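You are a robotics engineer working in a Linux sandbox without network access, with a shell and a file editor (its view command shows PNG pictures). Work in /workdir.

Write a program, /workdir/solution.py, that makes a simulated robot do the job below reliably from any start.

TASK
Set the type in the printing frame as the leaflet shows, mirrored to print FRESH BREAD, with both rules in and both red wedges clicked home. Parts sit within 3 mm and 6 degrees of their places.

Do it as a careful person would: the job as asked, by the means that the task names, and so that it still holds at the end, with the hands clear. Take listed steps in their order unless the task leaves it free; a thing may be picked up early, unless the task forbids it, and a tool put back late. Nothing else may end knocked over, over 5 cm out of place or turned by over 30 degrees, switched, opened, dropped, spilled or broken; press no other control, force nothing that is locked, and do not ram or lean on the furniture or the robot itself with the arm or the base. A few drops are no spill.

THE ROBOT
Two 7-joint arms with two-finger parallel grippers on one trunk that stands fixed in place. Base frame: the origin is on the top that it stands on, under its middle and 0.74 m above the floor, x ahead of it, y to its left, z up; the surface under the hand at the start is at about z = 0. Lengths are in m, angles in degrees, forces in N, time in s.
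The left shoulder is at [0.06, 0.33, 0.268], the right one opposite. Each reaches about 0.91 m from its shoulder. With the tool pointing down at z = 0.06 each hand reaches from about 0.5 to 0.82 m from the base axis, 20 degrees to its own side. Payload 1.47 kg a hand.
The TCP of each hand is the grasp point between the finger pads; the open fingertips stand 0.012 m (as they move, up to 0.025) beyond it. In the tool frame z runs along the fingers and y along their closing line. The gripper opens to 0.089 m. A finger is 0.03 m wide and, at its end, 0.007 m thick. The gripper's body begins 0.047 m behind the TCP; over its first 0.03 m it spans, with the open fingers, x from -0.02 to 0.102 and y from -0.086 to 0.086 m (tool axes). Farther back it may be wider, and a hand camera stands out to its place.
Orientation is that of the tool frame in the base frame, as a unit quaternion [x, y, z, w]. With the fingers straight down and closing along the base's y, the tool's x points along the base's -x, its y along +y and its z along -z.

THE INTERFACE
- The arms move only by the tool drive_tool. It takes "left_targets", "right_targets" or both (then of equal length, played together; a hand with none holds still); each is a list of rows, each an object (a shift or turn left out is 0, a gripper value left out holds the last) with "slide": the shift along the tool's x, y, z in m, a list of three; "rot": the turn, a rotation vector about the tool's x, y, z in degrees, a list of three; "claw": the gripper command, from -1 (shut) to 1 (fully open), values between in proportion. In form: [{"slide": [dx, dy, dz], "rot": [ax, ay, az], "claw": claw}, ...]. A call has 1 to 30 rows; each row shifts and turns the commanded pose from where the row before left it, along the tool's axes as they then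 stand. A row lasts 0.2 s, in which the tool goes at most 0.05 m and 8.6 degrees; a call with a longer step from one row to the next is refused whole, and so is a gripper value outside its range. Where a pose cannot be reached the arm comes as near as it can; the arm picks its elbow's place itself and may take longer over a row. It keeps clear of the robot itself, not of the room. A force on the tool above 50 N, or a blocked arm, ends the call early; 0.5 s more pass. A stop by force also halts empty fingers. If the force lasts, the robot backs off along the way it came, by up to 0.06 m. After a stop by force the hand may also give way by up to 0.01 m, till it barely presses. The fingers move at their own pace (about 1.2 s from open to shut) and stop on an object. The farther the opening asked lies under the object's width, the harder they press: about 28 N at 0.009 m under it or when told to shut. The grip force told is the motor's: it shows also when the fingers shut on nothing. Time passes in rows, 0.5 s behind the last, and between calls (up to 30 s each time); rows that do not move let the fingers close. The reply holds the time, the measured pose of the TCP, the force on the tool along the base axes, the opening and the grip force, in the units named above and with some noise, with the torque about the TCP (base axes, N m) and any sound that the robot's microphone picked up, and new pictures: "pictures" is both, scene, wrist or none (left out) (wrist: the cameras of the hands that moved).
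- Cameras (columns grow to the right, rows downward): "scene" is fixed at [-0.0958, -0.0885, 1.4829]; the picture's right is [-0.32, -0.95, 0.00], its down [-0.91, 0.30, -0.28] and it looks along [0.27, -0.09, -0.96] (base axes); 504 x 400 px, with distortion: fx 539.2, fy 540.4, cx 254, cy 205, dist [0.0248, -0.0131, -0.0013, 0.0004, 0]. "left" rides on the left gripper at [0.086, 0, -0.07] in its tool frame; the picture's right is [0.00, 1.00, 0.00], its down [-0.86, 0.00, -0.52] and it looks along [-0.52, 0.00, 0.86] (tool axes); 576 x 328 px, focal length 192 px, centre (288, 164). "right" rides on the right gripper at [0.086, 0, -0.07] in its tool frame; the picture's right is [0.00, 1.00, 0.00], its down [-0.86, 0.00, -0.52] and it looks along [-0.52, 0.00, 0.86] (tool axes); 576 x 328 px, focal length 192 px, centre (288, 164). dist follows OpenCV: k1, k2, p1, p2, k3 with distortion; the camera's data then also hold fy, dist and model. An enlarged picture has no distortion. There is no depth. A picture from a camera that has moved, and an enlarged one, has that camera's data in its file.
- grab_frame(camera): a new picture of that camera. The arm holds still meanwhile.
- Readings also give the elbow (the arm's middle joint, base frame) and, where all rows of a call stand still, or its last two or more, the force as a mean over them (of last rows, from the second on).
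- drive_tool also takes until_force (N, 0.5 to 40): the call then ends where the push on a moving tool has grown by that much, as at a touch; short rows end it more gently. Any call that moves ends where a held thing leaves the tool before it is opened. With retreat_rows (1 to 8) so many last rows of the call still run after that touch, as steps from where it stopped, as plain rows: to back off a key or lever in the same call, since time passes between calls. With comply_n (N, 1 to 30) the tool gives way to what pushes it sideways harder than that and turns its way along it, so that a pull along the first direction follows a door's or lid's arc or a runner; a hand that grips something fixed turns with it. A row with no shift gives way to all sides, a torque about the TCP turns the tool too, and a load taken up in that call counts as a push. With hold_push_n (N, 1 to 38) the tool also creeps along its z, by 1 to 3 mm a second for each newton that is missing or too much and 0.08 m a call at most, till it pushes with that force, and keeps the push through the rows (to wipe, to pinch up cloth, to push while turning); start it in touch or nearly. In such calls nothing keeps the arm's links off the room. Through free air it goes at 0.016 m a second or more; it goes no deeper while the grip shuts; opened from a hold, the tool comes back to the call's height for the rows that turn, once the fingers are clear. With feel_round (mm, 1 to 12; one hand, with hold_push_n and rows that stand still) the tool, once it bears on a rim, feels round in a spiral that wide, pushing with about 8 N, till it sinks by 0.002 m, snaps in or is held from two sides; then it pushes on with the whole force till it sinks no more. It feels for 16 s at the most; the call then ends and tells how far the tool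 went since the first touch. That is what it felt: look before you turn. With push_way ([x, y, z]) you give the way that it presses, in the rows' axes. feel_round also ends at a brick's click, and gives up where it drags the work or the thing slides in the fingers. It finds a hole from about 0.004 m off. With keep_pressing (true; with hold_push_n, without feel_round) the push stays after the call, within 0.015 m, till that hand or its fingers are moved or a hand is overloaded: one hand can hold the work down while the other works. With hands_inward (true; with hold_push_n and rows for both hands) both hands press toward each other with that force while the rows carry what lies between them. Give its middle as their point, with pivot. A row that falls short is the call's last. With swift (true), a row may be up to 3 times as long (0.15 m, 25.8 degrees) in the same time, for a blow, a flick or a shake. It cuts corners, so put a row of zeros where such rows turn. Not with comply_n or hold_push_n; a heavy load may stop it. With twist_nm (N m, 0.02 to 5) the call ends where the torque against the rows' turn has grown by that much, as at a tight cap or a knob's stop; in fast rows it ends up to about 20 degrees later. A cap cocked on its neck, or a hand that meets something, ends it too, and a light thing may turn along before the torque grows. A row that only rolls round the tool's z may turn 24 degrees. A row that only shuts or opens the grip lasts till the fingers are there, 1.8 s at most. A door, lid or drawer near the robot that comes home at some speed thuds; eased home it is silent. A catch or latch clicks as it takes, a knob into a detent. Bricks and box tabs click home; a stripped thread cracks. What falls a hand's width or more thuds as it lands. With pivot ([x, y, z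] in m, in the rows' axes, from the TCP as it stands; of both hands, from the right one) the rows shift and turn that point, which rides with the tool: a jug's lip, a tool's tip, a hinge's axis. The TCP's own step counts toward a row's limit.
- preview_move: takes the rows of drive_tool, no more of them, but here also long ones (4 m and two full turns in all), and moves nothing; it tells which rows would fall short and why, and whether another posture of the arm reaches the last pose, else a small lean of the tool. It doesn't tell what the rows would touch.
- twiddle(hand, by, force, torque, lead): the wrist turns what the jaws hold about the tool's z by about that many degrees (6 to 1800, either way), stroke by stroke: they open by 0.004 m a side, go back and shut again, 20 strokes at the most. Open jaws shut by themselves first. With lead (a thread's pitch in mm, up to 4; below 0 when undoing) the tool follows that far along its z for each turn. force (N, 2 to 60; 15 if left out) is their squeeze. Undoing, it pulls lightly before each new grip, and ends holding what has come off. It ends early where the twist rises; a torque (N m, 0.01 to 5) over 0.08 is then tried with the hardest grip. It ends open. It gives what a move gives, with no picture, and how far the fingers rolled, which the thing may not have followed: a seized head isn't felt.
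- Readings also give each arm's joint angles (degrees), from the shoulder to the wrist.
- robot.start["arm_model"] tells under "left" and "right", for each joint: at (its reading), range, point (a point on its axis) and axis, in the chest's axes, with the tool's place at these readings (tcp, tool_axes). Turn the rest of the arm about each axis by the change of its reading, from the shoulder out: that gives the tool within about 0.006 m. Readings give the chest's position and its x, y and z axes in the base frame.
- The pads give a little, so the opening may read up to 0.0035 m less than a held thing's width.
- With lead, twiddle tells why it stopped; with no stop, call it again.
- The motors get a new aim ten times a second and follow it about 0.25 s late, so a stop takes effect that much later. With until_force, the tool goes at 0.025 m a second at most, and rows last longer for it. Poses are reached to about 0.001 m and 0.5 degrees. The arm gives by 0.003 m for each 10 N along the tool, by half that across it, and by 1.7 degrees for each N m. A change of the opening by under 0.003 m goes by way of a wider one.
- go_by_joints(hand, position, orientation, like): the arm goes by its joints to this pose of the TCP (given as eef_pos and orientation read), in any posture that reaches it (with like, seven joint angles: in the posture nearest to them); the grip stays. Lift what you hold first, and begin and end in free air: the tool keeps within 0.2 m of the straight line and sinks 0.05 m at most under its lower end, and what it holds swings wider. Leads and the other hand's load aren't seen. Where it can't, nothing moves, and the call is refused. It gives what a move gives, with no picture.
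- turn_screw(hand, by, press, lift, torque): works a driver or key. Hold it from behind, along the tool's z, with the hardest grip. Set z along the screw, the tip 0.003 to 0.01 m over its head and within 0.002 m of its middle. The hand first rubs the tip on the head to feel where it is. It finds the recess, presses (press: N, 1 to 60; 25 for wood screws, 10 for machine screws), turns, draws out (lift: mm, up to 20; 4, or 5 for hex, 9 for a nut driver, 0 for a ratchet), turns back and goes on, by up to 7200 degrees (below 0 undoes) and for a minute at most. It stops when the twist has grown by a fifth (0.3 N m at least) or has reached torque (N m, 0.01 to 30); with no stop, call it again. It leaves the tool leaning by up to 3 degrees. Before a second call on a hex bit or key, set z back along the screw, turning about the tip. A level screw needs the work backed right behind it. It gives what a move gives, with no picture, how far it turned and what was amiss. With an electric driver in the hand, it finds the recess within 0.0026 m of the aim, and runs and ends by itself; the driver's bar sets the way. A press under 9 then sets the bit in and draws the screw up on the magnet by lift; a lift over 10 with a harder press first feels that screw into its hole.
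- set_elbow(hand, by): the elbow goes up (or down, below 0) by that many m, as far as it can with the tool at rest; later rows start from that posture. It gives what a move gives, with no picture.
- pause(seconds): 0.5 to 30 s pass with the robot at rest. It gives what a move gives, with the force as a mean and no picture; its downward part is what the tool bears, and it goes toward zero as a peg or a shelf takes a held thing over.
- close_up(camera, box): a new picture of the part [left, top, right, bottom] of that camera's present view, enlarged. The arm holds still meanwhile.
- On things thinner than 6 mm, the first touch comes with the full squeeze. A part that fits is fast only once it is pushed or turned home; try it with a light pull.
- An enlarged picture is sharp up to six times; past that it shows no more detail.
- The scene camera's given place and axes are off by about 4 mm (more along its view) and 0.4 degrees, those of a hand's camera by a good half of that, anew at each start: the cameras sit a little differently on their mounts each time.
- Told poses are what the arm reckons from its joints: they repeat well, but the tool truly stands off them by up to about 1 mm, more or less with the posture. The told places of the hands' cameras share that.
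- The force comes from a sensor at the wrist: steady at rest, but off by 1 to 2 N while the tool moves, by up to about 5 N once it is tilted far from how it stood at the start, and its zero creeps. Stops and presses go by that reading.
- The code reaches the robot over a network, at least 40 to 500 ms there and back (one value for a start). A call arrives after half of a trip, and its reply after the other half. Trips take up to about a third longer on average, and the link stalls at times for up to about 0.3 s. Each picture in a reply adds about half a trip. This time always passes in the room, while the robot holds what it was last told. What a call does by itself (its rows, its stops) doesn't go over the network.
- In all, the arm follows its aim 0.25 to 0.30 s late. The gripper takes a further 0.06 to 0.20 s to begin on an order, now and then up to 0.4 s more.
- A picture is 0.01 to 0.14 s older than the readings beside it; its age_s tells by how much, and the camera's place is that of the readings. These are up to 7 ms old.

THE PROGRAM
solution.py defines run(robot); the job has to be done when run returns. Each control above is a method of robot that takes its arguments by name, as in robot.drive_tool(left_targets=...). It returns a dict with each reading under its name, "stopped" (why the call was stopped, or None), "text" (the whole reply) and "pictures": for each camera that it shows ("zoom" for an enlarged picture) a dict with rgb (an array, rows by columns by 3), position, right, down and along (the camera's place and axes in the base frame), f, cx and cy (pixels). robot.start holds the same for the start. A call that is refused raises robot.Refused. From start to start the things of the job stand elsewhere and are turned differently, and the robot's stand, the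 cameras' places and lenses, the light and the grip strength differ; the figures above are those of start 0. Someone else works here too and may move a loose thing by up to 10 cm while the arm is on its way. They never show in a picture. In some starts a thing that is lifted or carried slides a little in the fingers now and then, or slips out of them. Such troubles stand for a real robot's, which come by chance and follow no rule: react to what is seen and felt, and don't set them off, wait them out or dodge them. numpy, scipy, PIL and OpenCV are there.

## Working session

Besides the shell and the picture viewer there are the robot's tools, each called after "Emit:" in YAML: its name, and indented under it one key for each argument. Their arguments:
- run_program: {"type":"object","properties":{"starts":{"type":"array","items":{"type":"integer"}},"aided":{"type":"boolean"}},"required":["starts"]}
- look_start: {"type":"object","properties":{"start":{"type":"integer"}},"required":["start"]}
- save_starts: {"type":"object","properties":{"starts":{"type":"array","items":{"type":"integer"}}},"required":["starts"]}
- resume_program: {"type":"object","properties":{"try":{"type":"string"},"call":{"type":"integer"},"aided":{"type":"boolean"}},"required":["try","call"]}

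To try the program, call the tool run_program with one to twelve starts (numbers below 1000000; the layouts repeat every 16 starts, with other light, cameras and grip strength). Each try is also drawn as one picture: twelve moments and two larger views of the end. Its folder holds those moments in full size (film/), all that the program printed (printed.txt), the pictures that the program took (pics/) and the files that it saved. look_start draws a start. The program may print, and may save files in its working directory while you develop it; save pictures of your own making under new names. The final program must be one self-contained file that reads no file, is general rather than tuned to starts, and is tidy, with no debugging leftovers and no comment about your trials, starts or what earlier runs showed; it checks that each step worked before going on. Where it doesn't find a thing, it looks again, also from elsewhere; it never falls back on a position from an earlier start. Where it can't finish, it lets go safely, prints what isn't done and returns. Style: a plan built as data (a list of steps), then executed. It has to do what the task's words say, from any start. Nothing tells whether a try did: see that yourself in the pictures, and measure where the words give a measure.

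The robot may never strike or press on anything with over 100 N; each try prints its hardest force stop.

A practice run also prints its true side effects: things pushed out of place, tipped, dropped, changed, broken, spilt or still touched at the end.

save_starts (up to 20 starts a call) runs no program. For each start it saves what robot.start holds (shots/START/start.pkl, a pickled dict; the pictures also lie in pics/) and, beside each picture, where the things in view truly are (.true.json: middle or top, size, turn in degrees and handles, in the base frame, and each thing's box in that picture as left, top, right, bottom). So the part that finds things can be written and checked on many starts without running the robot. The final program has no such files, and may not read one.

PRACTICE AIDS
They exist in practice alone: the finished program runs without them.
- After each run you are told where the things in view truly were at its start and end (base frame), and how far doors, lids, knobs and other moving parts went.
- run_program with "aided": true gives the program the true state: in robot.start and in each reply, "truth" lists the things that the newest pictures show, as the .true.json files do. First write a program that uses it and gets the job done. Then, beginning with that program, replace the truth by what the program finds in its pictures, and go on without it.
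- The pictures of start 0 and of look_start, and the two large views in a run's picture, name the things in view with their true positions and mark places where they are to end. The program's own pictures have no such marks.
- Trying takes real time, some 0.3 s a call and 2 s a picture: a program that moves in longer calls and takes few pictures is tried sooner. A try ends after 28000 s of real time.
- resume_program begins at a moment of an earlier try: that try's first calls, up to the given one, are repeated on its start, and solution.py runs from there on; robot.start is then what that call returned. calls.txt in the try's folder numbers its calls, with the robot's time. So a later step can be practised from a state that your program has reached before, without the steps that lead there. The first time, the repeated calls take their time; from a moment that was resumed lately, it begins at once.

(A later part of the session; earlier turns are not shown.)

```bash
cd /workdir; cut -c1-250 runs/025_start163/log.txt | grep -v "identify.*None" | sed -n 255,480p
```

```text
    fit sight_frame frame pic 302 [-0.31 -0.16  0.32] [ 0.21 -0.02  0.01] sup 0.98
    drive 4 {'until_force': 6} <0.2837 0.2862 0.0636 y90.2 t179.7> F [-0.1, 0.7, 1.0] w 0.0359  
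    settle [ 0.33 -0.45 -0.23] [ 0.03  0.02 -0.06] 1.0s
    drive 10 {'until_force': 8} <0.2831 0.2863 0.0521 y90.2 t179.7> F [-0.2, 0.4, 0.9] w 0.0359  
    drive 7 {'until_force': 4} <0.2833 0.2865 0.0486 y90.1 t179.8> F [-0.2, 1.0, 1.2] w 0.0359 row 6 (left hand): TOUCH ['heard: snap']
  < insert  -> Part(wedge <0.2827 0.2803 0.0084 y-90.1 t0.3>)
    fit sight_frame frame pic 303 [-0.47 -0.04 -0.02] [0.21 0.   0.  ] sup 0.95
    fit shows_seated wedge pic 304 [-0.2  -0.02 -0.15] [0.04 0.08 0.14] sup 1.00
  < sits_well (left, the wedge in the near row) -> True
> set_part (the rule in the far slot) t=1034 cpu=95 sw [10, 22]
> find_parts (None) t=1034 cpu=95 sw [10, 22]
> pick (Move(0.2 left Hold(kind='rule', face='foot', turn=180, pitch=0, slant=0, depth=0.007, slide=0.0) <0.4049 0.3386 0.0025 y-27.2 t0.0> <0.3797 0.1935 0.0080 y-90.1 t0.0>)) t=1034 cpu=95 sw [10, 22]
    drive 6 {'until_force': 6} <0.4045 0.3390 0.0383 y152.5 t179.7> F [-0.3, 0.7, 1.1] w 0.0226  
> insert (left, the rule in the far slot) t=1048 cpu=95 sw [8, 22]
    fit sight_load rule pic 306 [ 1.43 -1.16 -0.46] [ 0.13 -0.73 -0.01] sup 0.65
    fit sight_frame frame pic 307 [-0.24 -0.32 -0.12] [-0.03 -0.06  0.03] sup 0.83
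    drive 4 {'until_force': 6} <0.3805 0.1947 0.0600 y89.8 t179.3> F [-0.5, 0.2, 0.7] w 0.0121  
    settle [ 0.1   0.11 -0.68] [-0.24  0.1   0.11] 0.0s
    drive 10 {'until_force': 4} <0.3805 0.1954 0.0541 y89.8 t179.3> F [-0.4, 0.5, 1.4] w 0.0039 row 8 (left hand): TOUCH 
## Trouble with the rule in the far slot: the rule slipped out of the fingers.
> find_parts ([0.38 0.2  0.06]) t=1061 cpu=96 sw [1, 22]
> examine (type, [0.24 0.2  0.01]) t=1067 cpu=98 sw [9, 22]
    fallen rule [319, 320, 321, 322] 0.422 foot <0.2706 0.1879 0.0101 y89.8 t4.2> | foot 0.442 t7, foot 0.442 t7, foot 0.422 t4, foot 0.422 t4, near end 0.414 t7, near end 0.395 t1, near end 0.335 t7
> examine (type, [0.23 0.2  0.01]) t=1117 cpu=108 sw [10, 16]
    fallen rule [327, 328, 329, 330] 0.432 foot <0.2708 0.1884 0.0103 y89.9 t3.6> | foot 0.454 t6, foot 0.454 t6, near end 0.439 t7, foot 0.432 t4, foot 0.432 t4, near end 0.428 t1, near end 0.351 t7
> examine (type, [0.23 0.2  0.01]) t=1164 cpu=117 sw [15, 22]
    fallen rule [337, 338, 339, 340] 0.426 foot <0.2705 0.1886 0.0104 y89.8 t4.1> | foot 0.447 t6, foot 0.447 t6, near end 0.427 t5, foot 0.426 t4, foot 0.426 t4, near end 0.419 t1, near end 0.344 t7
  < identify (right, type, [ 0.35 -0.05  0.  ]) -> Part(P <0.3548 -0.0561 0.0032 y-173.4 t7.2>)
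> examine (type, [ 0.61 -0.56  0.  ]) t=1241 cpu=134 sw [7, 10]
    fallen rule [390, 391, 392, 393] 0.303 near end <0.6541 -0.5636 0.0020 y-89.2 t1.4> | near end 0.303 t1, near end 0.301 t2, near end 0.291 t3, near end 0.267 t7, foot 0.208 t0, foot 0.208 t0, foot 0.183 t1
> examine (type, [ 0.6  -0.71  0.  ]) t=1264 cpu=142 sw [7, 32]
    fallen rule [394, 395, 396, 397] 0.269 near end <0.6639 -0.6953 0.0001 y89.1 t2.8> | near end 0.294 t5, near end 0.269 t3, near end 0.247 t1, near end 0.237 t5, foot 0.166 t3, foot 0.166 t3, foot 0.148 t1
> examine (type, [ 0.63 -0.56  0.  ]) t=1295 cpu=150 sw [7, 28]
    fallen rule [398, 399, 400, 401] 0.279 near end <0.6775 -0.5799 0.0007 y90.0 t1.9> | near end 0.279 t2, near end 0.256 t3, near end 0.237 t2, near end 0.234 t6, foot 0.155 t1, foot 0.155 t1, foot 0.146 t1
  < identify (left, type, [0.34 0.46 0.  ]) -> Part(K <0.3408 0.4629 0.0019 y-86.5 t0.4>)
> examine (type, [0.41 0.57 0.  ]) t=1355 cpu=163 sw [12, 18]
    fallen rule [429, 430, 431, 432] 0.343 near end <0.3548 0.5016 0.0003 y-92.8 t0.8> | near end 0.345 t2, near end 0.344 t8, near end 0.343 t1, near end 0.339 t2, foot 0.159 t9, foot 0.159 t9, foot 0.139 t3
> examine (type, [0.41 0.57 0.  ]) t=1380 cpu=171 sw [31, 18]
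    fallen rule [433, 434, 435, 436] 0.346 near end <0.3547 0.5004 -0.0001 y-93.1 t0.9> | near end 0.346 t1, near end 0.345 t8, near end 0.342 t3, near end 0.338 t1, foot 0.148 t11, foot 0.148 t11, foot 0.126 t6
> examine (type, [0.32 0.58 0.  ]) t=1410 cpu=179 sw [23, 18]
    fallen rule [437, 438, 439, 440] 0.330 near end <0.2766 0.5679 0.0008 y89.9 t0.6> | near end 0.332 t2, near end 0.330 t1, near end 0.254 t5, near end 0.251 t1, near end 0.251 t4, near end 0.250 t3, near end 0.250 t9
> examine (type, [0.36 0.53 0.  ]) t=1441 cpu=188 sw [4, 18]
    fallen rule [441, 442, 443, 444] 0.305 near end <0.3615 0.5314 0.0013 y86.3 t1.3> | near end 0.305 t1, near end 0.297 t7, near end 0.292 t2, near end 0.288 t4, near end 0.260 t5, near end 0.241 t3, foot 0.165 t1
  < identify (left, type, [0.26 0.61 0.  ]) -> Part(O <0.2569 0.6024 0.0004 y90.8 t8.0>)
  < identify (left, type, [0.34 0.46 0.  ]) -> Part(K <0.3418 0.4614 0.0037 y-86.6 t0.2>)
> examine (type, [ 0.67 -0.49  0.  ]) t=1525 cpu=203 sw [19, 63]
    fallen rule [461, 462] 0.556 near end <0.7093 -0.5414 0.0087 y89.7 t1.4> | near end 0.556 t1, near end 0.521 t4, near end 0.520 t7, near end 0.520 t3, foot 0.387 t12, foot 0.387 t12, near end 0.350 t2
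    straighten right [-112.6, -50.2, 39.3, 135.0, 36.8, 75.8, -32.0] -> [-79.8, -37.7, 19.0, 137.0, 14.8, 65.3, -12.7] 1.6s None
  < identify (right, type, [ 0.35 -0.05  0.  ]) -> Part(P <0.3552 -0.0531 0.0043 y-173.4 t0.2>)
> examine (type, [ 0.59 -0.47  0.  ]) t=1581 cpu=217 sw [18, 44]
    fallen rule [515, 516, 517, 518] 0.346 near end <0.6525 -0.5317 -0.0027 y89.4 t1.6> | near end 0.346 t2, near end 0.316 t2, near end 0.304 t5, near end 0.292 t5, near end 0.250 t1, near end 0.245 t4, foot 0.167 t7
> examine (type, [0.37 0.19 0.01]) t=1630 cpu=224 sw [18, 129]
    straighten right [-117.6, -54.5, 41.0, 135.6, 41.2, 78.5, -35.6] -> [-81.1, -39.0, 19.7, 138.2, 16.2, 64.6, -13.8] 1.8s None
    fallen rule [519, 520, 521, 522] 0.850 foot <0.4045 0.1937 0.0196 y0.4 t12.1> | foot 0.850 t12, foot 0.850 t12, foot 0.586 t5, foot 0.586 t5, foot 0.362 t6, foot 0.362 t6, foot 0.342 t4
> examine (type, [ 0.59 -0.48  0.  ]) t=1673 cpu=233 sw [23, 65]
    straighten right [-162.1, 61.7, 135.5, 134.0, -48.2, 85.6, 42.0] -> [-79.4, -38.0, 18.4, 138.0, 15.6, 63.9, -13.8] 3.5s None
> pick (Move(1.7 left Hold(kind='rule', face='foot', turn=180, pitch=0, slant=0, depth=0.007, slide=0.0) <0.4045 0.1937 0.0196 y0.4 t12.1> <0.3797 0.1935 0.0080 y-90.1 t0.0>)) t=1695 cpu=233 sw [23, 18]
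    sketch rule [523] {'height': 0.0005} 0.594 foot <0.4030 0.1948 0.0195 y-0.1 t13.9>
## Trouble with the rule in the far slot: the rule is no longer where it was.
> find_parts ([0.4  0.19 0.02]) t=1702 cpu=233 sw [5, 18]
  < identify (right, type, [0.36 0.18 0.01]) -> Part(rule <0.3998 0.1919 0.0167 y2.6 t9.5>)
> pick (Move(1.4 left Hold(kind='rule', face='foot', turn=180, pitch=0, slant=0, depth=0.007, slide=0.0) <0.3998 0.1919 0.0167 y2.6 t9.5> <0.3797 0.1935 0.0080 y-90.1 t0.0>)) t=1747 cpu=237 sw [17, 19]
    sketch rule [542] {'height': 0.0005} 0.526 foot <0.4040 0.1942 0.0167 y0.7 t8.0>
## Trouble with the rule in the far slot: the rule is no longer where it was.
> find_parts ([0.4  0.19 0.02]) t=1754 cpu=237 sw [14, 19]
  < identify (right, type, [0.39 0.19 0.01]) -> Part(rule <0.4023 0.1936 0.0175 y0.4 t13.0>)
    straighten right [-161.4, 62.2, 136.2, 133.5, -48.5, 87.0, 42.8] -> [-79.9, -38.4, 18.7, 137.2, 15.3, 65.2, -13.1] 4.4s None
> pick (Move(1.8 left Hold(kind='rule', face='foot', turn=180, pitch=0, slant=0, depth=0.007, slide=0.0) <0.4023 0.1936 0.0175 y0.4 t13.0> <0.3797 0.1935 0.0080 y-90.1 t0.0>)) t=1814 cpu=242 sw [12, 19]
    sketch rule [574] {'height': 0.0005} 0.621 foot <0.4010 0.1945 0.0178 y0.1 t14.0>
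## Trouble with the rule in the far slot: the rule is no longer where it was.
> find_parts ([0.4  0.19 0.02]) t=1821 cpu=242 sw [20, 19]
  < identify (right, type, [0.34 0.18 0.01]) -> Part(rule <0.3998 0.1917 0.0163 y2.5 t9.9>)
> pick (Move(1.5 left Hold(kind='rule', face='foot', turn=180, pitch=0, slant=0, depth=0.007, slide=0.0) <0.3998 0.1917 0.0163 y2.5 t9.9> <0.3797 0.1935 0.0080 y-90.1 t0.0>)) t=1866 cpu=246 sw [7, 20]
    sketch rule [595] {'height': 0.0005} 0.486 foot <0.4049 0.1937 0.0159 y1.1 t8.4>
## Trouble with the rule in the far slot: the rule is no longer where it was.
> find_parts ([0.4  0.19 0.02]) t=1874 cpu=246 sw [29, 20]
  < identify (right, type, [0.39 0.19 0.01]) -> Part(rule <0.4026 0.1939 0.0174 y0.4 t12.9>)
    straighten right [-161.2, 63.6, 136.3, 134.0, -49.1, 87.8, 43.4] -> [-36.3, -38.0, -14.5, 138.0, -11.3, 64.3, 10.1] 4.8s None
> pick (Move(1.8 left Hold(kind='rule', face='foot', turn=180, pitch=0, slant=0, depth=0.007, slide=0.0) <0.4026 0.1939 0.0174 y0.4 t12.9> <0.3797 0.1935 0.0080 y-90.1 t0.0>)) t=1934 cpu=251 sw [3, 14]
    sketch rule [630] {'height': 0.0005} 0.609 foot <0.4014 0.1949 0.0179 y-0.0 t13.9>
## Trouble with the rule in the far slot: the rule is no longer where it was.
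> find_parts ([0.4  0.19 0.02]) t=1942 cpu=251 sw [34, 14]
  < identify (right, type, [0.35 0.18 0.01]) -> Part(rule <0.3999 0.1920 0.0168 y2.5 t10.0>)
> pick (Move(1.5 left Hold(kind='rule', face='foot', turn=180, pitch=0, slant=0, depth=0.007, slide=0.0) <0.3999 0.1920 0.0168 y2.5 t10.0> <0.3797 0.1935 0.0080 y-90.1 t0.0>)) t=1985 cpu=254 sw [1, 14]
    sketch rule [649] {'height': 0.0005} 0.603 foot <0.4041 0.1948 0.0170 y0.3 t9.1>
## Trouble with the rule in the far slot: the rule is no longer where it was.
> find_parts ([0.4  0.19 0.02]) t=1993 cpu=254 sw [41, 14]
  < identify (right, type, [ 0.35 -0.05  0.  ]) -> Part(P <0.3550 -0.0562 0.0034 y-173.4 t7.2>)
  < identify (right, type, [ 0.34 -0.06  0.  ]) -> Part(P <0.3548 -0.0564 0.0018 y-173.4 t7.0>)
> examine (type, [ 0.61 -0.56  0.  ]) t=2065 cpu=265 sw [5, 18]
    fallen rule [723, 724, 725, 726] 0.296 near end <0.6690 -0.5686 -0.0011 y89.9 t2.1> | near end 0.296 t2, near end 0.277 t5, near end 0.273 t2, near end 0.271 t2, foot 0.176 t3, foot 0.176 t3, foot 0.153 t2
> examine (type, [ 0.6  -0.71  0.  ]) t=2089 cpu=272 sw [5, 68]
    fallen rule [727, 728, 729, 730] 0.287 near end <0.6617 -0.6994 0.0007 y90.4 t1.3> | near end 0.287 t1, near end 0.279 t4, near end 0.258 t1, near end 0.250 t5, foot 0.155 t4, foot 0.155 t4, foot 0.145 t1
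> examine (type, [ 0.63 -0.56  0.  ]) t=2118 cpu=277 sw [5, 61]
    fallen rule [731, 732, 733, 734] 0.346 near end <0.6783 -0.6120 -0.0007 y90.1 t1.6> | near end 0.346 t2, near end 0.318 t3, near end 0.242 t2, near end 0.231 t4, foot 0.149 t1, foot 0.149 t1, foot 0.147 t0
    straighten right [-164.2, 59.8, 136.2, 134.0, -46.6, 84.4, 40.8] -> [-80.3, -38.2, 19.1, 137.6, 15.4, 64.8, -13.3] 3.9s None
  < identify (left, type, [0.34 0.46 0.  ]) -> Part(K <0.3401 0.4628 0.0016 y-86.5 t0.2>)
> examine (type, [0.41 0.57 0.  ]) t=2176 cpu=286 sw [24, 19]
    fallen rule [761, 762, 763, 764] 0.350 near end <0.3541 0.4994 -0.0003 y-93.1 t0.3> | near end 0.350 t0, near end 0.348 t1, near end 0.346 t6, near end 0.340 t2, foot 0.299 t7, foot 0.299 t7, foot 0.251 t4
> examine (type, [0.28 0.44 0.  ]) t=2200 cpu=293 sw [14, 19]
    fallen rule [765, 766, 767, 768] 0.549 near end <0.2185 0.5186 -0.0027 y-89.3 t2.8> | near end 0.571 t4, near end 0.549 t3, near end 0.519 t4, near end 0.508 t1, near end 0.420 t4, near end 0.395 t2, foot 0.350 t19
> examine (type, [0.41 0.57 0.  ]) t=2229 cpu=302 sw [32, 19]
    fallen rule [769, 770, 771, 772] 0.338 near end <0.3625 0.5188 0.0003 y84.0 t0.9> | near end 0.347 t8, near end 0.338 t1, near end 0.332 t1, near end 0.331 t1, foot 0.314 t8, foot 0.314 t8, foot 0.280 t4
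> examine (type, [0.41 0.57 0.  ]) t=2260 cpu=309 sw [11, 19]
    fallen rule [773, 774, 775, 776] 0.339 near end <0.3531 0.4989 -0.0008 y-92.9 t1.1> | near end 0.339 t1, near end 0.339 t1, near end 0.337 t2, near end 0.336 t1, foot 0.131 t6, foot 0.131 t6, foot 0.119 t3
  < identify (left, type, [0.26 0.61 0.  ]) -> Part(O <0.2568 0.6025 0.0003 y90.8 t8.1>)
  < identify (left, type, [0.34 0.46 0.  ]) -> Part(K <0.3417 0.4613 0.0034 y-86.7 t0.4>)
> examine (type, [ 0.66 -0.49  0.  ]) t=2337 cpu=318 sw [20, 63]
    fallen rule [793, 794] 0.519 near end <0.7046 -0.5423 0.0077 y-90.3 t3.7> | near end 0.525 t9, near end 0.519 t4, near end 0.494 t1, near end 0.487 t8, near end 0.463 t0, near end 0.427 t11, foot 0.390 t8
    straighten right [-113.4, -50.7, 39.7, 135.2, 37.2, 75.7, -32.4] -> [-80.4, -37.9, 19.3, 137.3, 15.0, 64.9, -12.9] 2.5s None
  < identify (right, type, [ 0.36 -0.05  0.  ]) -> Part(P <0.3553 -0.0528 0.0045 y-173.5 t0.8>)
> examine (type, [ 0.56 -0.45  0.  ]) t=2397 cpu=329 sw [20, 44]
    fallen rule [837, 838, 839, 840] 0.360 near end <0.6320 -0.5229 -0.0001 y93.4 t2.6> | near end 0.360 t3, near end 0.341 t4, near end 0.303 t2, near end 0.283 t3, near end 0.279 t3, near end 0.247 t5, foot 0.200 t4
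> examine (type, [0.37 0.2  0.01]) t=2440 cpu=338 sw [20, 130]
    straighten right [-113.4, -51.0, 39.6, 135.3, 37.8, 75.7, -33.0] -> [-80.2, -38.0, 19.1, 137.6, 15.4, 64.5, -13.4] 1.6s None
    fallen rule [841, 842, 843, 844] 0.849 foot <0.4048 0.1957 0.0190 y-0.7 t13.1> | foot 0.849 t13, foot 0.849 t13, foot 0.580 t5, foot 0.580 t5, foot 0.354 t8, foot 0.354 t8, foot 0.327 t4
> examine (type, [ 0.59 -0.48  0.  ]) t=2484 cpu=345 sw [24, 66]
    straighten right [-161.6, 61.8, 135.9, 133.9, -48.6, 86.0, 42.6] -> [-80.1, -38.4, 19.4, 137.6, 15.6, 64.3, -12.9] 3.5s None
> pick (Move(1.9 left Hold(kind='rule', face='foot', turn=180, pitch=0, slant=0, depth=0.007, slide=0.0) <0.4048 0.1957 0.0190 y-0.7 t13.1> <0.3797 0.1935 0.0080 y-90.1 t0.0>)) t=2505 cpu=346 sw [24, 19]
    sketch rule [845] {'height': 0.0005} 0.656 foot <0.4032 0.1962 0.0192 y-0.9 t15.3>
## Trouble with the rule in the far slot: the rule is no longer where it was.
> find_parts ([0.4  0.2  0.02]) t=2512 cpu=346 sw [4, 19]
  < identify (right, type, [ 0.35 -0.05  0.  ]) -> Part(P <0.3550 -0.0564 0.0031 y-173.4 t7.2>)
> examine (type, [ 0.61 -0.55  0.  ]) t=2587 cpu=357 sw [19, 138]
    fallen rule [923, 924, 925, 926] 0.298 near end <0.6687 -0.5634 0.0006 y89.5 t1.7> | near end 0.298 t2, near end 0.286 t2, near end 0.281 t3, near end 0.276 t5, foot 0.159 t4, foot 0.159 t4, foot 0.131 t2
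> examine (type, [ 0.6  -0.72  0.  ]) t=2611 cpu=365 sw [19, 75]
    fallen rule [927, 928, 929, 930] 0.291 near end <0.6609 -0.7007 0.0005 y89.8 t0.4> | near end 0.291 t0, near end 0.273 t1, near end 0.217 t7, near end 0.215 t2, foot 0.158 t2, foot 0.158 t2, foot 0.150 t0
> examine (type, [ 0.63 -0.53  0.  ]) t=2642 cpu=373 sw [19, 69]
    fallen rule [931, 932, 933, 934] 0.312 near end <0.6645 -0.5389 0.0013 y-89.3 t1.2> | near end 0.312 t1, near end 0.307 t1, foot 0.295 t11, foot 0.295 t11, near end 0.291 t1, foot 0.288 t6, foot 0.288 t6
    straighten right [-162.1, 61.4, 135.8, 133.6, -47.8, 86.2, 41.9] -> [-80.3, -38.1, 19.0, 137.5, 15.5, 64.9, -13.6] 5.7s None
  < identify (left, type, [0.34 0.46 0.  ]) -> Part(K <0.3410 0.4625 0.0019 y-86.5 t0.4>)
  < identify (left, type, [0.26 0.61 0.  ]) -> Part(O <0.2592 0.6058 0.0021 y91.1 t0.5>)
> examine (type, [0.41 0.57 0.  ]) t=2708 cpu=386 sw [0, 19]
    fallen rule [964, 965, 966, 967] 0.367 near end <0.3482 0.6448 -0.0048 y-177.8 t1.7> | near end 0.367 t2, near end 0.353 t4, near end 0.346 t10, near end 0.345 t2, near end 0.336 t1, near end 0.329 t3, foot 0.157 t11
> examine (type, [0.32 0.58 0.  ]) t=2734 cpu=393 sw [61, 19]
    fallen rule [968, 969, 970, 971] 0.338 near end <0.2775 0.5672 0.0012 y90.0 t0.3> | near end 0.338 t1, near end 0.338 t0, near end 0.262 t4, near end 0.257 t1, near end 0.244 t8, near end 0.235 t6, near end 0.233 t3
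> examine (type, [0.41 0.57 0.  ]) t=2763 cpu=402 sw [22, 19]
    fallen rule [972, 973, 974, 975] 0.358 near end <0.3494 0.6449 -0.0041 y-177.5 t2.7> | near end 0.358 t3, near end 0.352 t2, near end 0.344 t1, near end 0.343 t12, near end 0.342 t3, near end 0.340 t0, foot 0.165 t12
> examine (type, [0.41 0.57 0.  ]) t=2794 cpu=410 sw [33, 19]
    fallen rule [976, 977, 978, 979] 0.329 near end <0.3615 0.5204 -0.0004 y84.3 t0.3> | near end 0.336 t5, near end 0.330 t1, near end 0.329 t0, near end 0.328 t0, foot 0.149 t11, foot 0.149 t11, foot 0.125 t5
  < identify (left, type, [0.26 0.61 0.  ]) -> Part(O <0.2574 0.6031 0.0004 y-89.2 t7.7>)
    straighten left [-6.9, -45.5, -34.2, 136.1, -30.3, 71.1, 26.4] -> [-79.9, -37.7, 18.9, 137.3, 15.1, 64.9, -13.1] 2.4s None
  < identify (right, type, [ 0.36 -0.05  0.  ]) -> Part(P <0.3552 -0.0528 0.0043 y-173.5 t1.0>)
> examine (type, [ 0.59 -0.47  0.  ]) t=2922 cpu=428 sw [30, 48]
    fallen rule [1044, 1045, 1046, 1047] 0.359 near end <0.6518 -0.5330 -0.0013 y88.8 t2.6> | near end 0.359 t3, near end 0.293 t6, near end 0.287 t3, near end 0.282 t1, near end 0.265 t2, near end 0.249 t2, foot 0.138 t9
> examine (type, [0.37 0.2  0.01]) t=2963 cpu=437 sw [30, 112]
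    straighten right [-130.7, -64.5, 44.4, 133.8, 50.4, 88.6, -44.1] -> [-80.9, -39.1, 19.7, 138.1, 16.0, 64.5, -13.5] 2.1s None
    fallen rule [1048, 1049, 1050, 1051] 0.827 foot <0.4049 0.1945 0.0198 y0.3 t12.0> | foot 0.827 t12, foot 0.827 t12, foot 0.559 t5, foot 0.559 t5, foot 0.338 t7, foot 0.338 t7, foot 0.323 t4
> examine (type, [ 0.59 -0.48  0.  ]) t=3008 cpu=448 sw [28, 65]
    straighten right [-162.7, 62.2, 135.8, 134.5, -48.5, 85.8, 41.9] -> [-80.6, -38.8, 19.0, 138.5, 16.1, 64.1, -14.3] 4.7s None
> pick (Move(1.7 left Hold(kind='rule', face='foot', turn=180, pitch=0, slant=0, depth=0.007, slide=0.0) <0.4049 0.1945 0.0198 y0.3 t12.0> <0.3797 0.1935 0.0080 y-90.1 t0.0>)) t=3033 cpu=448 sw [28, 19]
    sketch rule [1052] {'height': 0.0005} 0.615 foot <0.4024 0.1960 0.0197 y-0.3 t13.5>
## Trouble with the rule in the far slot: the rule is no longer where it was.
> find_parts ([0.4  0.19 0.02]) t=3046 cpu=448 sw [28, 19]
  < identify (right, type, [0.34 0.18 0.01]) -> Part(rule <0.3999 0.1919 0.0166 y2.7 t9.6>)
> pick (Move(1.4 left Hold(kind='rule', face='foot', turn=180, pitch=0, slant=0, depth=0.007, slide=0.0) <0.3999 0.1919 0.0166 y2.7 t9.6> <0.3797 0.1935 0.0080 y-90.1 t0.0>)) t=3097 cpu=453 sw [28, 21]
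    sketch rule [1077] {'height': 0.0005} -0.113 foot <0.4029 0.1925 0.0160 y3.5 t8.5>
## Trouble with the rule in the far slot: the rule is no longer where it was.
> find_parts ([0.4  0.19 0.02]) t=3109 cpu=453 sw [28, 21]
  < identify (right, type, [ 0.36 -0.05  0.  ]) -> Part(P <0.3547 -0.0563 0.0032 y-173.4 t7.3>)
> examine (type, [ 0.62 -0.56  0.  ]) t=3188 cpu=467 sw [28, 137]
    fallen rule [1155, 1156, 1157, 1158] 0.302 near end <0.6672 -0.5688 0.0029 y90.0 t2.0> | near end 0.302 t2, near end 0.280 t5, near end 0.255 t1, near end 0.250 t2, foot 0.119 t4, foot 0.119 t4, foot 0.111 t1
> examine (type, [ 0.6  -0.71  0.  ]) t=3212 cpu=475 sw [28, 74]
    fallen rule [1159, 1160, 1161, 1162] 0.282 near end <0.6620 -0.6954 0.0013 y90.1 t1.0> | near end 0.282 t1, near end 0.281 t6, near end 0.238 t2, near end 0.234 t6, foot 0.160 t1, foot 0.160 t1, foot 0.154 t0
> examine (type, [ 0.63 -0.56  0.  ]) t=3242 cpu=482 sw [28, 69]
    fallen rule [1163, 1164, 1165, 1166] 0.367 near end <0.6791 -0.6091 -0.0003 y90.0 t2.0> | near end 0.367 t2, near end 0.356 t5, near end 0.253 t7, near end 0.240 t2, foot 0.134 t2, foot 0.134 t2, foot 0.133 t1
    straighten right [-160.7, 62.4, 135.3, 133.3, -48.8, 87.0, 42.5] -> [-78.9, -37.3, 18.1, 137.1, 14.6, 64.8, -12.6] 4.2s None
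  < identify (left, type, [0.34 0.46 0.  ]) -> Part(K <0.3393 0.4631 0.0015 y-86.4 t0.2>)
> examine (type, [0.41 0.57 0.  ]) t=3312 cpu=498 sw [40, 18]
    fallen rule [1197, 1198, 1199, 1200] 0.344 near end <0.3623 0.5206 0.0004 y84.1 t0.4> | near end 0.345 t5, near end 0.344 t0, near end 0.341 t1, near end 0.338 t1, foot 0.156 t10, foot 0.156 t10, foot 0.127 t3
> examine (type, [0.28 0.44 0.  ]) t=3337 cpu=508 sw [12, 18]
    fallen rule [1201, 1202, 1203, 1204] 0.597 near end <0.2155 0.5238 -0.0045 y-88.9 t14.4> | near end 0.597 t14, near end 0.560 t3, near end 0.544 t11, near end 0.510 t3, near end 0.392 t4, near end 0.386 t1, foot 0.209 t1
> examine (type, [0.41 0.57 0.  ]) t=3369 cpu=516 sw [50, 18]
    fallen rule [1205, 1206, 1207, 1208] 0.338 near end <0.3616 0.5202 -0.0003 y84.3 t1.8> | near end 0.348 t8, near end 0.338 t2, near end 0.337 t3, near end 0.335 t1, foot 0.151 t10, foot 0.151 t10, foot 0.129 t5
> examine (type, [0.41 0.57 0.  ]) t=3400 cpu=526 sw [4, 18]
    fallen rule [1209, 1210, 1211, 1212] 0.327 near end <0.3618 0.5196 -0.0000 y84.1 t1.0> | near end 0.336 t7, near end 0.327 t1, near end 0.324 t1, near end 0.323 t1, foot 0.136 t12, foot 0.136 t12, foot 0.115 t6
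  < identify (left, type, [0.26 0.61 0.  ]) -> Part(O <0.2566 0.6024 -0.0001 y90.8 t8.2>)
  < identify (left, type, [0.35 0.46 0.  ]) -> Part(K <0.3416 0.4613 0.0033 y-86.6 t0.2>)
  < identify (left, type, [0.26 0.61 0.  ]) -> Part(O <0.2648 0.5994 -0.0054 y-88.0 t9.5>)
  < identify (right, type, [ 0.36 -0.05  0.  ]) -> Part(P <0.3551 -0.0532 0.0045 y-173.4 t0.3>)
> examine (type, [ 0.56 -0.45  0.  ]) t=3528 cpu=551 sw [15, 47]
    fallen rule [1308, 1309, 1310, 1311] 0.351 near end <0.6323 -0.5293 -0.0009 y96.1 t3.9> | near end 0.351 t4, near end 0.312 t3, near end 0.289 t4, near end 0.269 t3, near end 0.263 t9, near end 0.259 t11, foot 0.194 t5
> examine (type, [0.37 0.2  0.01]) t=3586 cpu=562 sw [15, 112]
    straighten right [-128.1, -62.8, 43.8, 134.5, 48.9, 86.5, -42.5] -> [-29.2, -39.1, -19.6, 138.3, -16.0, 64.4, 14.2] 3.0s None
    fallen rule [1312, 1313, 1314, 1315] 0.840 foot <0.4050 0.1953 0.0193 y-0.6 t12.6> | foot 0.840 t13, foot 0.840 t13, foot 0.581 t5, foot 0.581 t5, foot 0.347 t6, foot 0.347 t6, foot 0.330 t4
> examine (type, [ 0.59 -0.48  0.  ]) t=3633 cpu=572 sw [20, 34]
> pick (Move(1.8 left Hold(kind='rule', face='foot', turn=180, pitch=0, slant=0, depth=0.007, slide=0.0) <0.4050 0.1953 0.0193 y-0.6 t12.6> <0.3797 0.1935 0.0080 y-90.1 t0.0>)) t=3653 cpu=573 sw [20, 6]
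    sketch rule [1316] {'height': 0.0005} 0.654 foot <0.4032 0.1959 0.0197 y-1.0 t14.4>
## Trouble with the rule in the far slot: the rule is no longer where it was.
> find_parts ([0.4  0.2  0.02]) t=3660 cpu=573 sw [13, 6]
  < identify (right, type, [0.35 0.18 0.01]) -> Part(rule <0.3999 0.1915 0.0166 y2.7 t9.7>)
> pick (Move(1.4 left Hold(kind='rule', face='foot', turn=180, pitch=0, slant=0, depth=0.007, slide=0.0) <0.3999 0.1915 0.0166 y2.7 t9.7> <0.3797 0.1935 0.0080 y-90.1 t0.0>)) t=3710 cpu=578 sw [13, 5]
    sketch rule [1341] {'height': 0.0005} 0.179 foot <0.4041 0.1933 0.0166 y1.9 t6.8>
## Trouble with the rule in the far slot: the rule is no longer where it was.
> find_parts ([0.4  0.19 0.02]) t=3716 cpu=579 sw [20, 5]
  < identify (right, type, [ 0.35 -0.05  0.  ]) -> Part(P <0.3545 -0.0561 0.0035 y-173.4 t7.4>)
> examine (type, [ 0.62 -0.56  0.  ]) t=3792 cpu=593 sw [9, 29]
    fallen rule [1416, 1417, 1418, 1419] 0.267 near end <0.6686 -0.5737 0.0029 y90.1 t1.0> | near end 0.269 t4, near end 0.267 t3, near end 0.267 t1, near end 0.261 t1, foot 0.135 t1, foot 0.135 t1, foot 0.133 t1
> examine (type, [ 0.6  -0.71  0.  ]) t=3815 cpu=600 sw [9, 129]
    unreachable right [-23.54   0.61   0.09 113.37] -> [ -34.54    0.68    0.09 -145.46    0.      0.      0.  ]
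    unreachable right [-34.28   0.66   0.09 -55.24] -> [-36.01   0.66   0.09  36.01   0.     0.     0.  ]
    unreachable right [-34.28   0.66   0.09 -55.24] -> [-36.17   0.68   0.09 126.17   0.     0.     0.  ]
    fallen rule [1420] 0.880 foot <0.6539 -0.7396 0.0194 y85.9 t23.9> | foot 0.880 t24, foot 0.880 t24, near end 0.818 t1, near end 0.779 t8, foot 0.778 t6, foot 0.778 t6, near end 0.695 t21
> examine (type, [ 0.63 -0.56  0.  ]) t=3832 cpu=603 sw [9, 90]
    straighten right [-138.8, -71.4, 44.9, 133.1, 56.0, 96.2, -48.8] -> [-80.8, -38.5, 19.6, 138.2, 15.9, 64.3, -13.6] 2.2s None
> pick (Move(1.2 left Hold(kind='rule', face='foot', turn=180, pitch=0, slant=0, depth=0.007, slide=0.0) <0.1407 0.0830 -0.0009 y-103.3 t0.0> <0.3797 0.1935 0.0080 y-90.1 t0.0>)) t=3846 cpu=603 sw [9, 20]
    drive 7 {'until_force': 6} <0.1413 0.0829 0.0353 y76.9 t179.8> F [-0.1, 2.2, 1.2] w 0.0226  
> insert (left, the rule in the far slot) t=3862 cpu=604 sw [32, 20]
    fit sight_load rule pic 1422 [ 0.65 -0.87  1.53] [ 0.1  -0.36 -0.15] sup 0.76
    fit sight_frame frame pic 1423 [-0.25 -0.31  0.29] [-0.05 -0.02 -0.  ] sup 0.83
    drive 4 {'until_force': 6} <0.3822 0.1935 0.0681 y89.8 t179.9> F [-0.5, 3.1, 2.1] w 0.0121 row 4 (left hand): TOUCH 
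    drive 2 {} <0.3835 0.1922 0.0681 y90.2 t179.3> F [-0.8, 2.4, 3.1] w 0.0121 row 2 (left hand): the force on the tool passed its limit at 58 N (the readings are from after the stop) ['stops so far: 1, the hardest at 58 N']
    drive 2 {} <0.3837 0.1923 0.0677 y90.2 t179.3> F [-4.3, 2.3, 19.1] w 0.0121  ['stops so far: 1, the hardest at 58 N']
    drive 2 {} <0.3841 0.1923 0.0675 y90.3 t179.3> F [-5.9, 1.6, 32.8] w 0.0121  ['stops so far: 1, the hardest at 58 N']
    settle [ 1.86 -3.75 -9.83] [ 0.72 -0.06 -0.27] 7.5s
    drive 18 {'until_force': 4} <0.3842 0.1924 0.0680 y90.3 t179.3> F [-1.4, 2.8, 4.6] w 0.0121 row 3 (left hand): TOUCH ['stops so far: 1, the hardest at 58 N']
    drive 3 {'hold_push_n': 8, 'feel_round': 2.5} <0.3826 0.1922 0.0679 y91.1 t179.0> F [0.5, 0.4, 7.9] w 0.0121  ['the left tool went since the first touch: [-0.0017, -0.0001, 0.0002]', 'stops so far: 1, the hardest at 58 N']
    drive 4 {} <0.3806 0.1939 0.0884 y90.2 t179.5> F [-0.1, 2.4, 0.4] w 0.0121  ['stops so far: 1, the hardest at 58 N']
    fit sight_load rule pic 1424 [-1.34  0.43  3.3 ] [-0.02  7.12 -0.07] sup 0.54
    fit sight_frame frame pic 1425 [-0.5  -0.18  0.13] [-0.03 -0.04  0.05] sup 0.92
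## Trouble with the rule in the far slot: the rule sits too deep in the fingers.
> put_down (left, <0.4400 0.0600 0.0000 y-0.0 t0.0>) t=3902 cpu=606 sw [10, 20]
    drive 16 {} <0.4369 0.0606 0.0802 y179.8 t173.2> F [-0.3, 2.7, 1.0] w 0.0121  ['stops so far: 1, the hardest at 58 N']
    drive 3 {} <0.4370 0.0603 0.0538 y-179.7 t173.3> F [-0.2, 2.5, 0.4] w 0.0121  ['stops so far: 1, the hardest at 58 N']
    drive 14 {'until_force': 4} <0.4368 0.0594 0.0390 y-179.7 t173.1> F [-0.3, 2.3, 1.2] w 0.0121 row 11 (left hand): TOUCH ['stops so far: 1, the hardest at 58 N']
    drive 1 {} <0.4369 0.0604 0.0386 y-179.7 t173.0> F [-0.1, 2.4, 0.9] w 0.0242  ['stops so far: 1, the hardest at 58 N']
```

```bash
cd /workdir/dev; sed -n 150,290p p3_vision.py; cat d.py; cat t29.py
```

```text
@lru_cache(None)
def body_corners(kind):
    width, depth, height = SIZES[kind]
    if kind == 'wedge':
        section = [(WEDGE_FOOT[0], 0), (width, WEDGE_FOOT[1]), (width, height - BEVEL), (width - 2 * BEVEL, height)]
    else:
        section = [(width, 0), (width, height)]
    return np.array([[sx * w / 2, sy * depth / 2, z] for w, z in section for sx in (-1, 1) for sy in (-1, 1)])


@lru_cache(None)
def ink_outline(kind):
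    spacing, least = (0.003, 6) if kind == 'rule' else (0.0018, 1)
    return along_loops(ink_loops(kind), SIZES[kind][2], spacing, least)


def type_edges(kind, eye):
    """The border of the wood of a letter or rule, as seen from the eye."""
    points, ways, normals = ink_outline(kind)
    turned_away = ((eye - points) * normals).sum(1) < 0
    ink = edges_of(points + np.outer(turned_away, [0, 0, RELIEF]), ways, -normals, WOOD_MIX)
    body = silhouette(body_corners(kind), eye, WOOD_MIX)
    return (ink[shows_wood(kind, eye, ink.points - 0.0004 * ink.outward)
                & shows_wood(kind, eye, ink.points - 0.001 * ink.outward)]
            + body[~behind_ink(kind, eye, body.points) & ~behind_ink(kind, eye, body.points - 0.0007 * body.outward)])


def wedge_edges(kind, eye):
    return silhouette(body_corners(kind), eye, RED_MIX)


@lru_cache(None)
def frame_outlines():
    width, depth, top = FRAME_SIZE
    pockets = [rectangle(*pocket)[::-1] for pocket in POCKETS.values()]
    return (edges_of(*along_loops(pockets, top, 0.003), GREY_MIX),
            edges_of(*along_loops([centred(width, depth)[::-1]], top - FRAME_BEVEL[1], 0.003), GREY_MIX),
            edges_of(*along_loops([rectangle(*FRAME_MARK)], top, 0.002), YELLOW_MIX))


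def frame_edges(_, eye):
    """The rims of the pockets, the outer rim where the table shows beyond it, and the yellow mark."""
    rims, outer, mark = frame_outlines()
    rim_slope, outer_slope = (((eye - e.points) * e.outward).sum(1) / (eye[2] - FRAME_SIZE[2]) for e in (rims, outer))
    tops, walls = rims[rim_slope < 0.08], rims[rim_slope > 0.2]
    tops.points -= FRAME_BEVEL[0] * tops.outward
    walls.points[:, 2] -= FRAME_BEVEL[1]
    return tops + walls + outer[(outer_slope > 0.1) & (outer_slope < 1.3)] + mark


def visible_edges(view, kind, pose, others=()):
    model = {'wedge': wedge_edges, 'frame': frame_edges}.get(kind, type_edges)
    edges = model(kind, carry(inverse(pose), view.eye))
    return edges[view.sees(carry(pose, edges.points), others, 0.002 if kind == 'frame' else -0.0005)]


def trace(view, edges, pose, reach):
    """Looks across each edge for its step: the pixels found, their normals and the steps' heights."""
    pixels = view.project(carry(pose, edges.points))
    ways = unit(view.project(carry(pose, edges.points + 1e-4 * edges.ways)) - pixels)
    beyond = view.project(carry(pose, edges.points + 1e-4 * edges.outward)) - pixels
    normals = ways[:, ::-1] * [1, -1]
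    normals *= np.sign((normals * beyond).sum(1) + 1e-12)[:, None]
    size = view.pixel_size(pose[:3, 3])
    span = max(2.0, reach / size)
    across = np.arange(-np.ceil(span) - 2, np.ceil(span) + 2.1, 0.5)
    lengthwise = np.linspace(-1, 1, 5) * max(1.0, 0.0006 / size)
    grid = (pixels[:, None, None] + across[:, None, None] * normals[:, None, None]
            + lengthwise[:, None] * ways[:, None, None])
    colours = view.sample(view.rgb, grid.reshape(len(pixels), -1, 2)).reshape(*grid.shape[:3], 3).mean(2)
    profiles = cv2.GaussianBlur((colours * edges.mix[:, None]).sum(2), (7, 1), 1.0)
    falls, across = profiles[:, :-4] - profiles[:, 4:], across[2:-2]
    peaks = (falls[:, 1:-1] >= falls[:, :-2]) & (falls[:, 1:-1] >= falls[:, 2:])
    best = 1 + (peaks * falls[:, 1:-1] * np.exp(-0.5 * (across[1:-1] / span) ** 2)).argmax(1)
    low, top, high = (falls[np.arange(len(best)), best + i] for i in (-1, 0, 1))
    fine = np.clip(0.5 * (high - low) / np.maximum(2 * top - low - high, 1e-6), -1, 1)
    return pixels + (across[best] + 0.5 * fine)[:, None] * normals, normals, top


def fit(view, kind, guess, freedom, reaches=(0.003, 0.002, 0.001, 0.0007), others=(), start=np.eye(4)):
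    """Moves a model from its guess until its edges lie on the picture's.

    freedom tells how far the guess may be off: three shifts and three turns along its own axes.
    Returns the pose, and the share of its edges that the picture bears out, in their weaker direction.
    """
    spread = np.r_[freedom[:3], np.radians(freedom[3:]), 0.0001]
    state, support = np.r_[offset_of(start), 0.0], 0.0      # the last entry is how far edges seem to bleed
    for reach in reaches:
        pose = guess @ nudge(state)
        edges = visible_edges(view, kind, pose, others)
        if len(edges.points) < 16:
            return pose, 0.0
        found, normals, heights = trace(view, edges, pose, reach)
        size = view.pixel_size(pose[:3, 3])
        trust = np.clip(heights / max(8, 0.4 * np.median(heights)), 0, 1)

        def misses(s):
            pixels = view.project(carry(guess @ nudge(s), edges.points))
            return ((pixels - found) * normals).sum(1) * size + s[6]

        for _ in range(4):
            miss = misses(state)
            slopes = np.column_stack([(misses(state + d) - miss) / 1e-6 for d in np.eye(7) * 1e-6])
            weights = trust / (1 + (miss / max(0.3 * reach, 0.4 * size)) ** 2) / max(0.0003, size) ** 2
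            normal = slopes.T @ (slopes * weights[:, None]) + np.diag(spread ** -2)
            state = state - np.linalg.solve(normal, slopes.T @ (weights * miss) + state / spread ** 2)
        borne_out = (np.abs(misses(state)) < max(0.0005, 0.8 * size)) & (trust > 0.375)
        runs, upright = np.abs(edges.ways).argmax(1), np.abs(pose[2, :3]).argmax()
        support = min(borne_out[runs == axis].sum() / max(8, (runs == axis).sum()) for axis in {0, 1, 2} - {upright})
    return guess @ nudge(state), float(support)


def best_fit(view, kind, guess, freedom, shifts, pitches=(0,), **options):
    """Fits a part from starts that are shifted along its row and rocked, until one is convincing."""
    middle, best, highest = pose_of((0, 0, 0.015)), (guess, 0.0), -np.inf
    for pitch, x in product(pitches, shifts):
        start = middle @ pose_of((x, 0, 0), pitch=pitch) @ inverse(middle)
        pose, support = fit(view, kind, guess, freedom, start=start, **options)
        like = likeness(view, kind, pose) if kind in GLYPHS else 1.0
        if support + 2 * like > highest + 0.1:
            best, highest = (pose, support), support + 2 * like
            if support > 0.88 and like > 0.8:
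                break
    return best


def likeness(view, kind, pose):
    """How well the colours on top of a letter or rule agree with its ink, from -1 to 1."""
    width, depth, height = SIZES[kind]
    rgb, points = view.flatten(pose @ pose_of((0, 0, height)), (width / 2 - 0.001, depth / 2 - 0.001), 0.0005)
    seen = view.sees(points.reshape(-1, 3), margin=-0.0005)
    wood = shows_wood(kind, carry(inverse(pose), view.eye), carry(inverse(pose), points))
    wood = cv2.GaussianBlur(wood.astype(np.float32), (0, 0), 1.0).ravel()[seen]
    if seen.mean() < 0.6 or wood.std() < 0.05:
        return 0.0
    return float(np.nan_to_num(np.corrcoef(wood, (rgb[..., 0] - 0.7 * rgb[..., 2]).ravel()[seen])[0, 1]))


# ---------------------------------------------------------------- finding things
from all import *
import pickle,glob,v
np.set_printoptions(precision=2, suppress=True, linewidth=220, legacy='1.25')
def dump(run): return pickle.load(open(f'/workdir/runs/{run}/dump.pkl','rb'))
def view_of(p):
    t=p['told']; w=View(dict(rgb=cv2.imdecode(p['jpg'],-1),position=t[:3,3],right=t[:3,0],down=t[:3,1],along=t[:3,2],f=p['f'],cx=p['centre'][0]+.5,cy=p['centre'][1]+.5),p['mount'],p['screens']); return w
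def overlay(view,kind,pose,k=2,others=()):
    im=cv2.resize(view.rgb.astype(np.uint8),None,fx=k,fy=k,interpolation=cv2.INTER_CUBIC)
    if pose is not None:
        e=visible_edges(view,kind,pose,others)
        for q in (view.project(carry(pose,e.points))+.5)*k-.5: cv2.circle(im,tuple(np.round(q*16).astype(int)),20,(0,255,0),-1,cv2.LINE_AA,4)
    return im
def show(run,nums,path='/tmp/a.png',cols=2,scale=0.6):
    D=dump(run); ims=[]
    for n in nums:
        f=[x for x in D['fits'] if x[2]==n]; w=view_of(D['pics'][n])
        ims.append(overlay(w,f[-1][1],f[-1][4]) if f else overlay(w,None,None))
    v.montage(ims,cols,path,scale,nums)
if __name__=='__main__':
    import sys; show(sys.argv[1],list(map(int,sys.argv[2].split(','))),cols=int(sys.argv[3]) if len(sys.argv)>3 else 2,scale=float(sys.argv[4]) if len(sys.argv)>4 else 0.6)
from d import *
import sys,time
class R:
    start=pickle.load(open('/workdir/shots/4/start.pkl','rb'))
    Refused=KeyError
def job_of(run):
    D=dump(run); job=Job(R(),places_in_order()); T=job.table
    T.frame,T.leaflet=D['frame'],D['leaflet']; T.loose=[Part(k,p) for k,p in D['loose']]
    T.set={Place(k,po,x):Part(k,p) for k,po,x,p in D['set']}
    T.views=[view_of(p) for p in D['pics'] if p['who'][0]=='scan']
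    return job,D
if __name__=='__main__':
    job,D=job_of('018_start20'); T=job.table
    S=T.lying('S')[0]; print(offset_of(inverse(T.frame)@S.pose)*np.r_[1000,1000,1000,57.3,57.3,57.3])
    for turn in (0,90,180,270):
        for pitch in (0,-12,12,-24,24):
            h=Hold('S','foot',turn,pitch); f=[x for sp in (-0.004,SPARE) for x in finger_boxes(S.pose@h.tool,h.width+sp)]
            print(turn,pitch,'%.1f'%(1000*clearance(f,T.low(S))),[round(job.strain(a,S.pose@h.tool,h.width+SPARE,S),1) for a in job.arms])
    n=len(D['pics']); w=[view_of(D['pics'][i]) for i in range(n) if D['pics'][i]['who'][1]=='identify'][-4:]
    v.montage([overlay(x,'S',S.pose) for x in w],2,'/tmp/a.png',0.6,[0,1,2,3])
```

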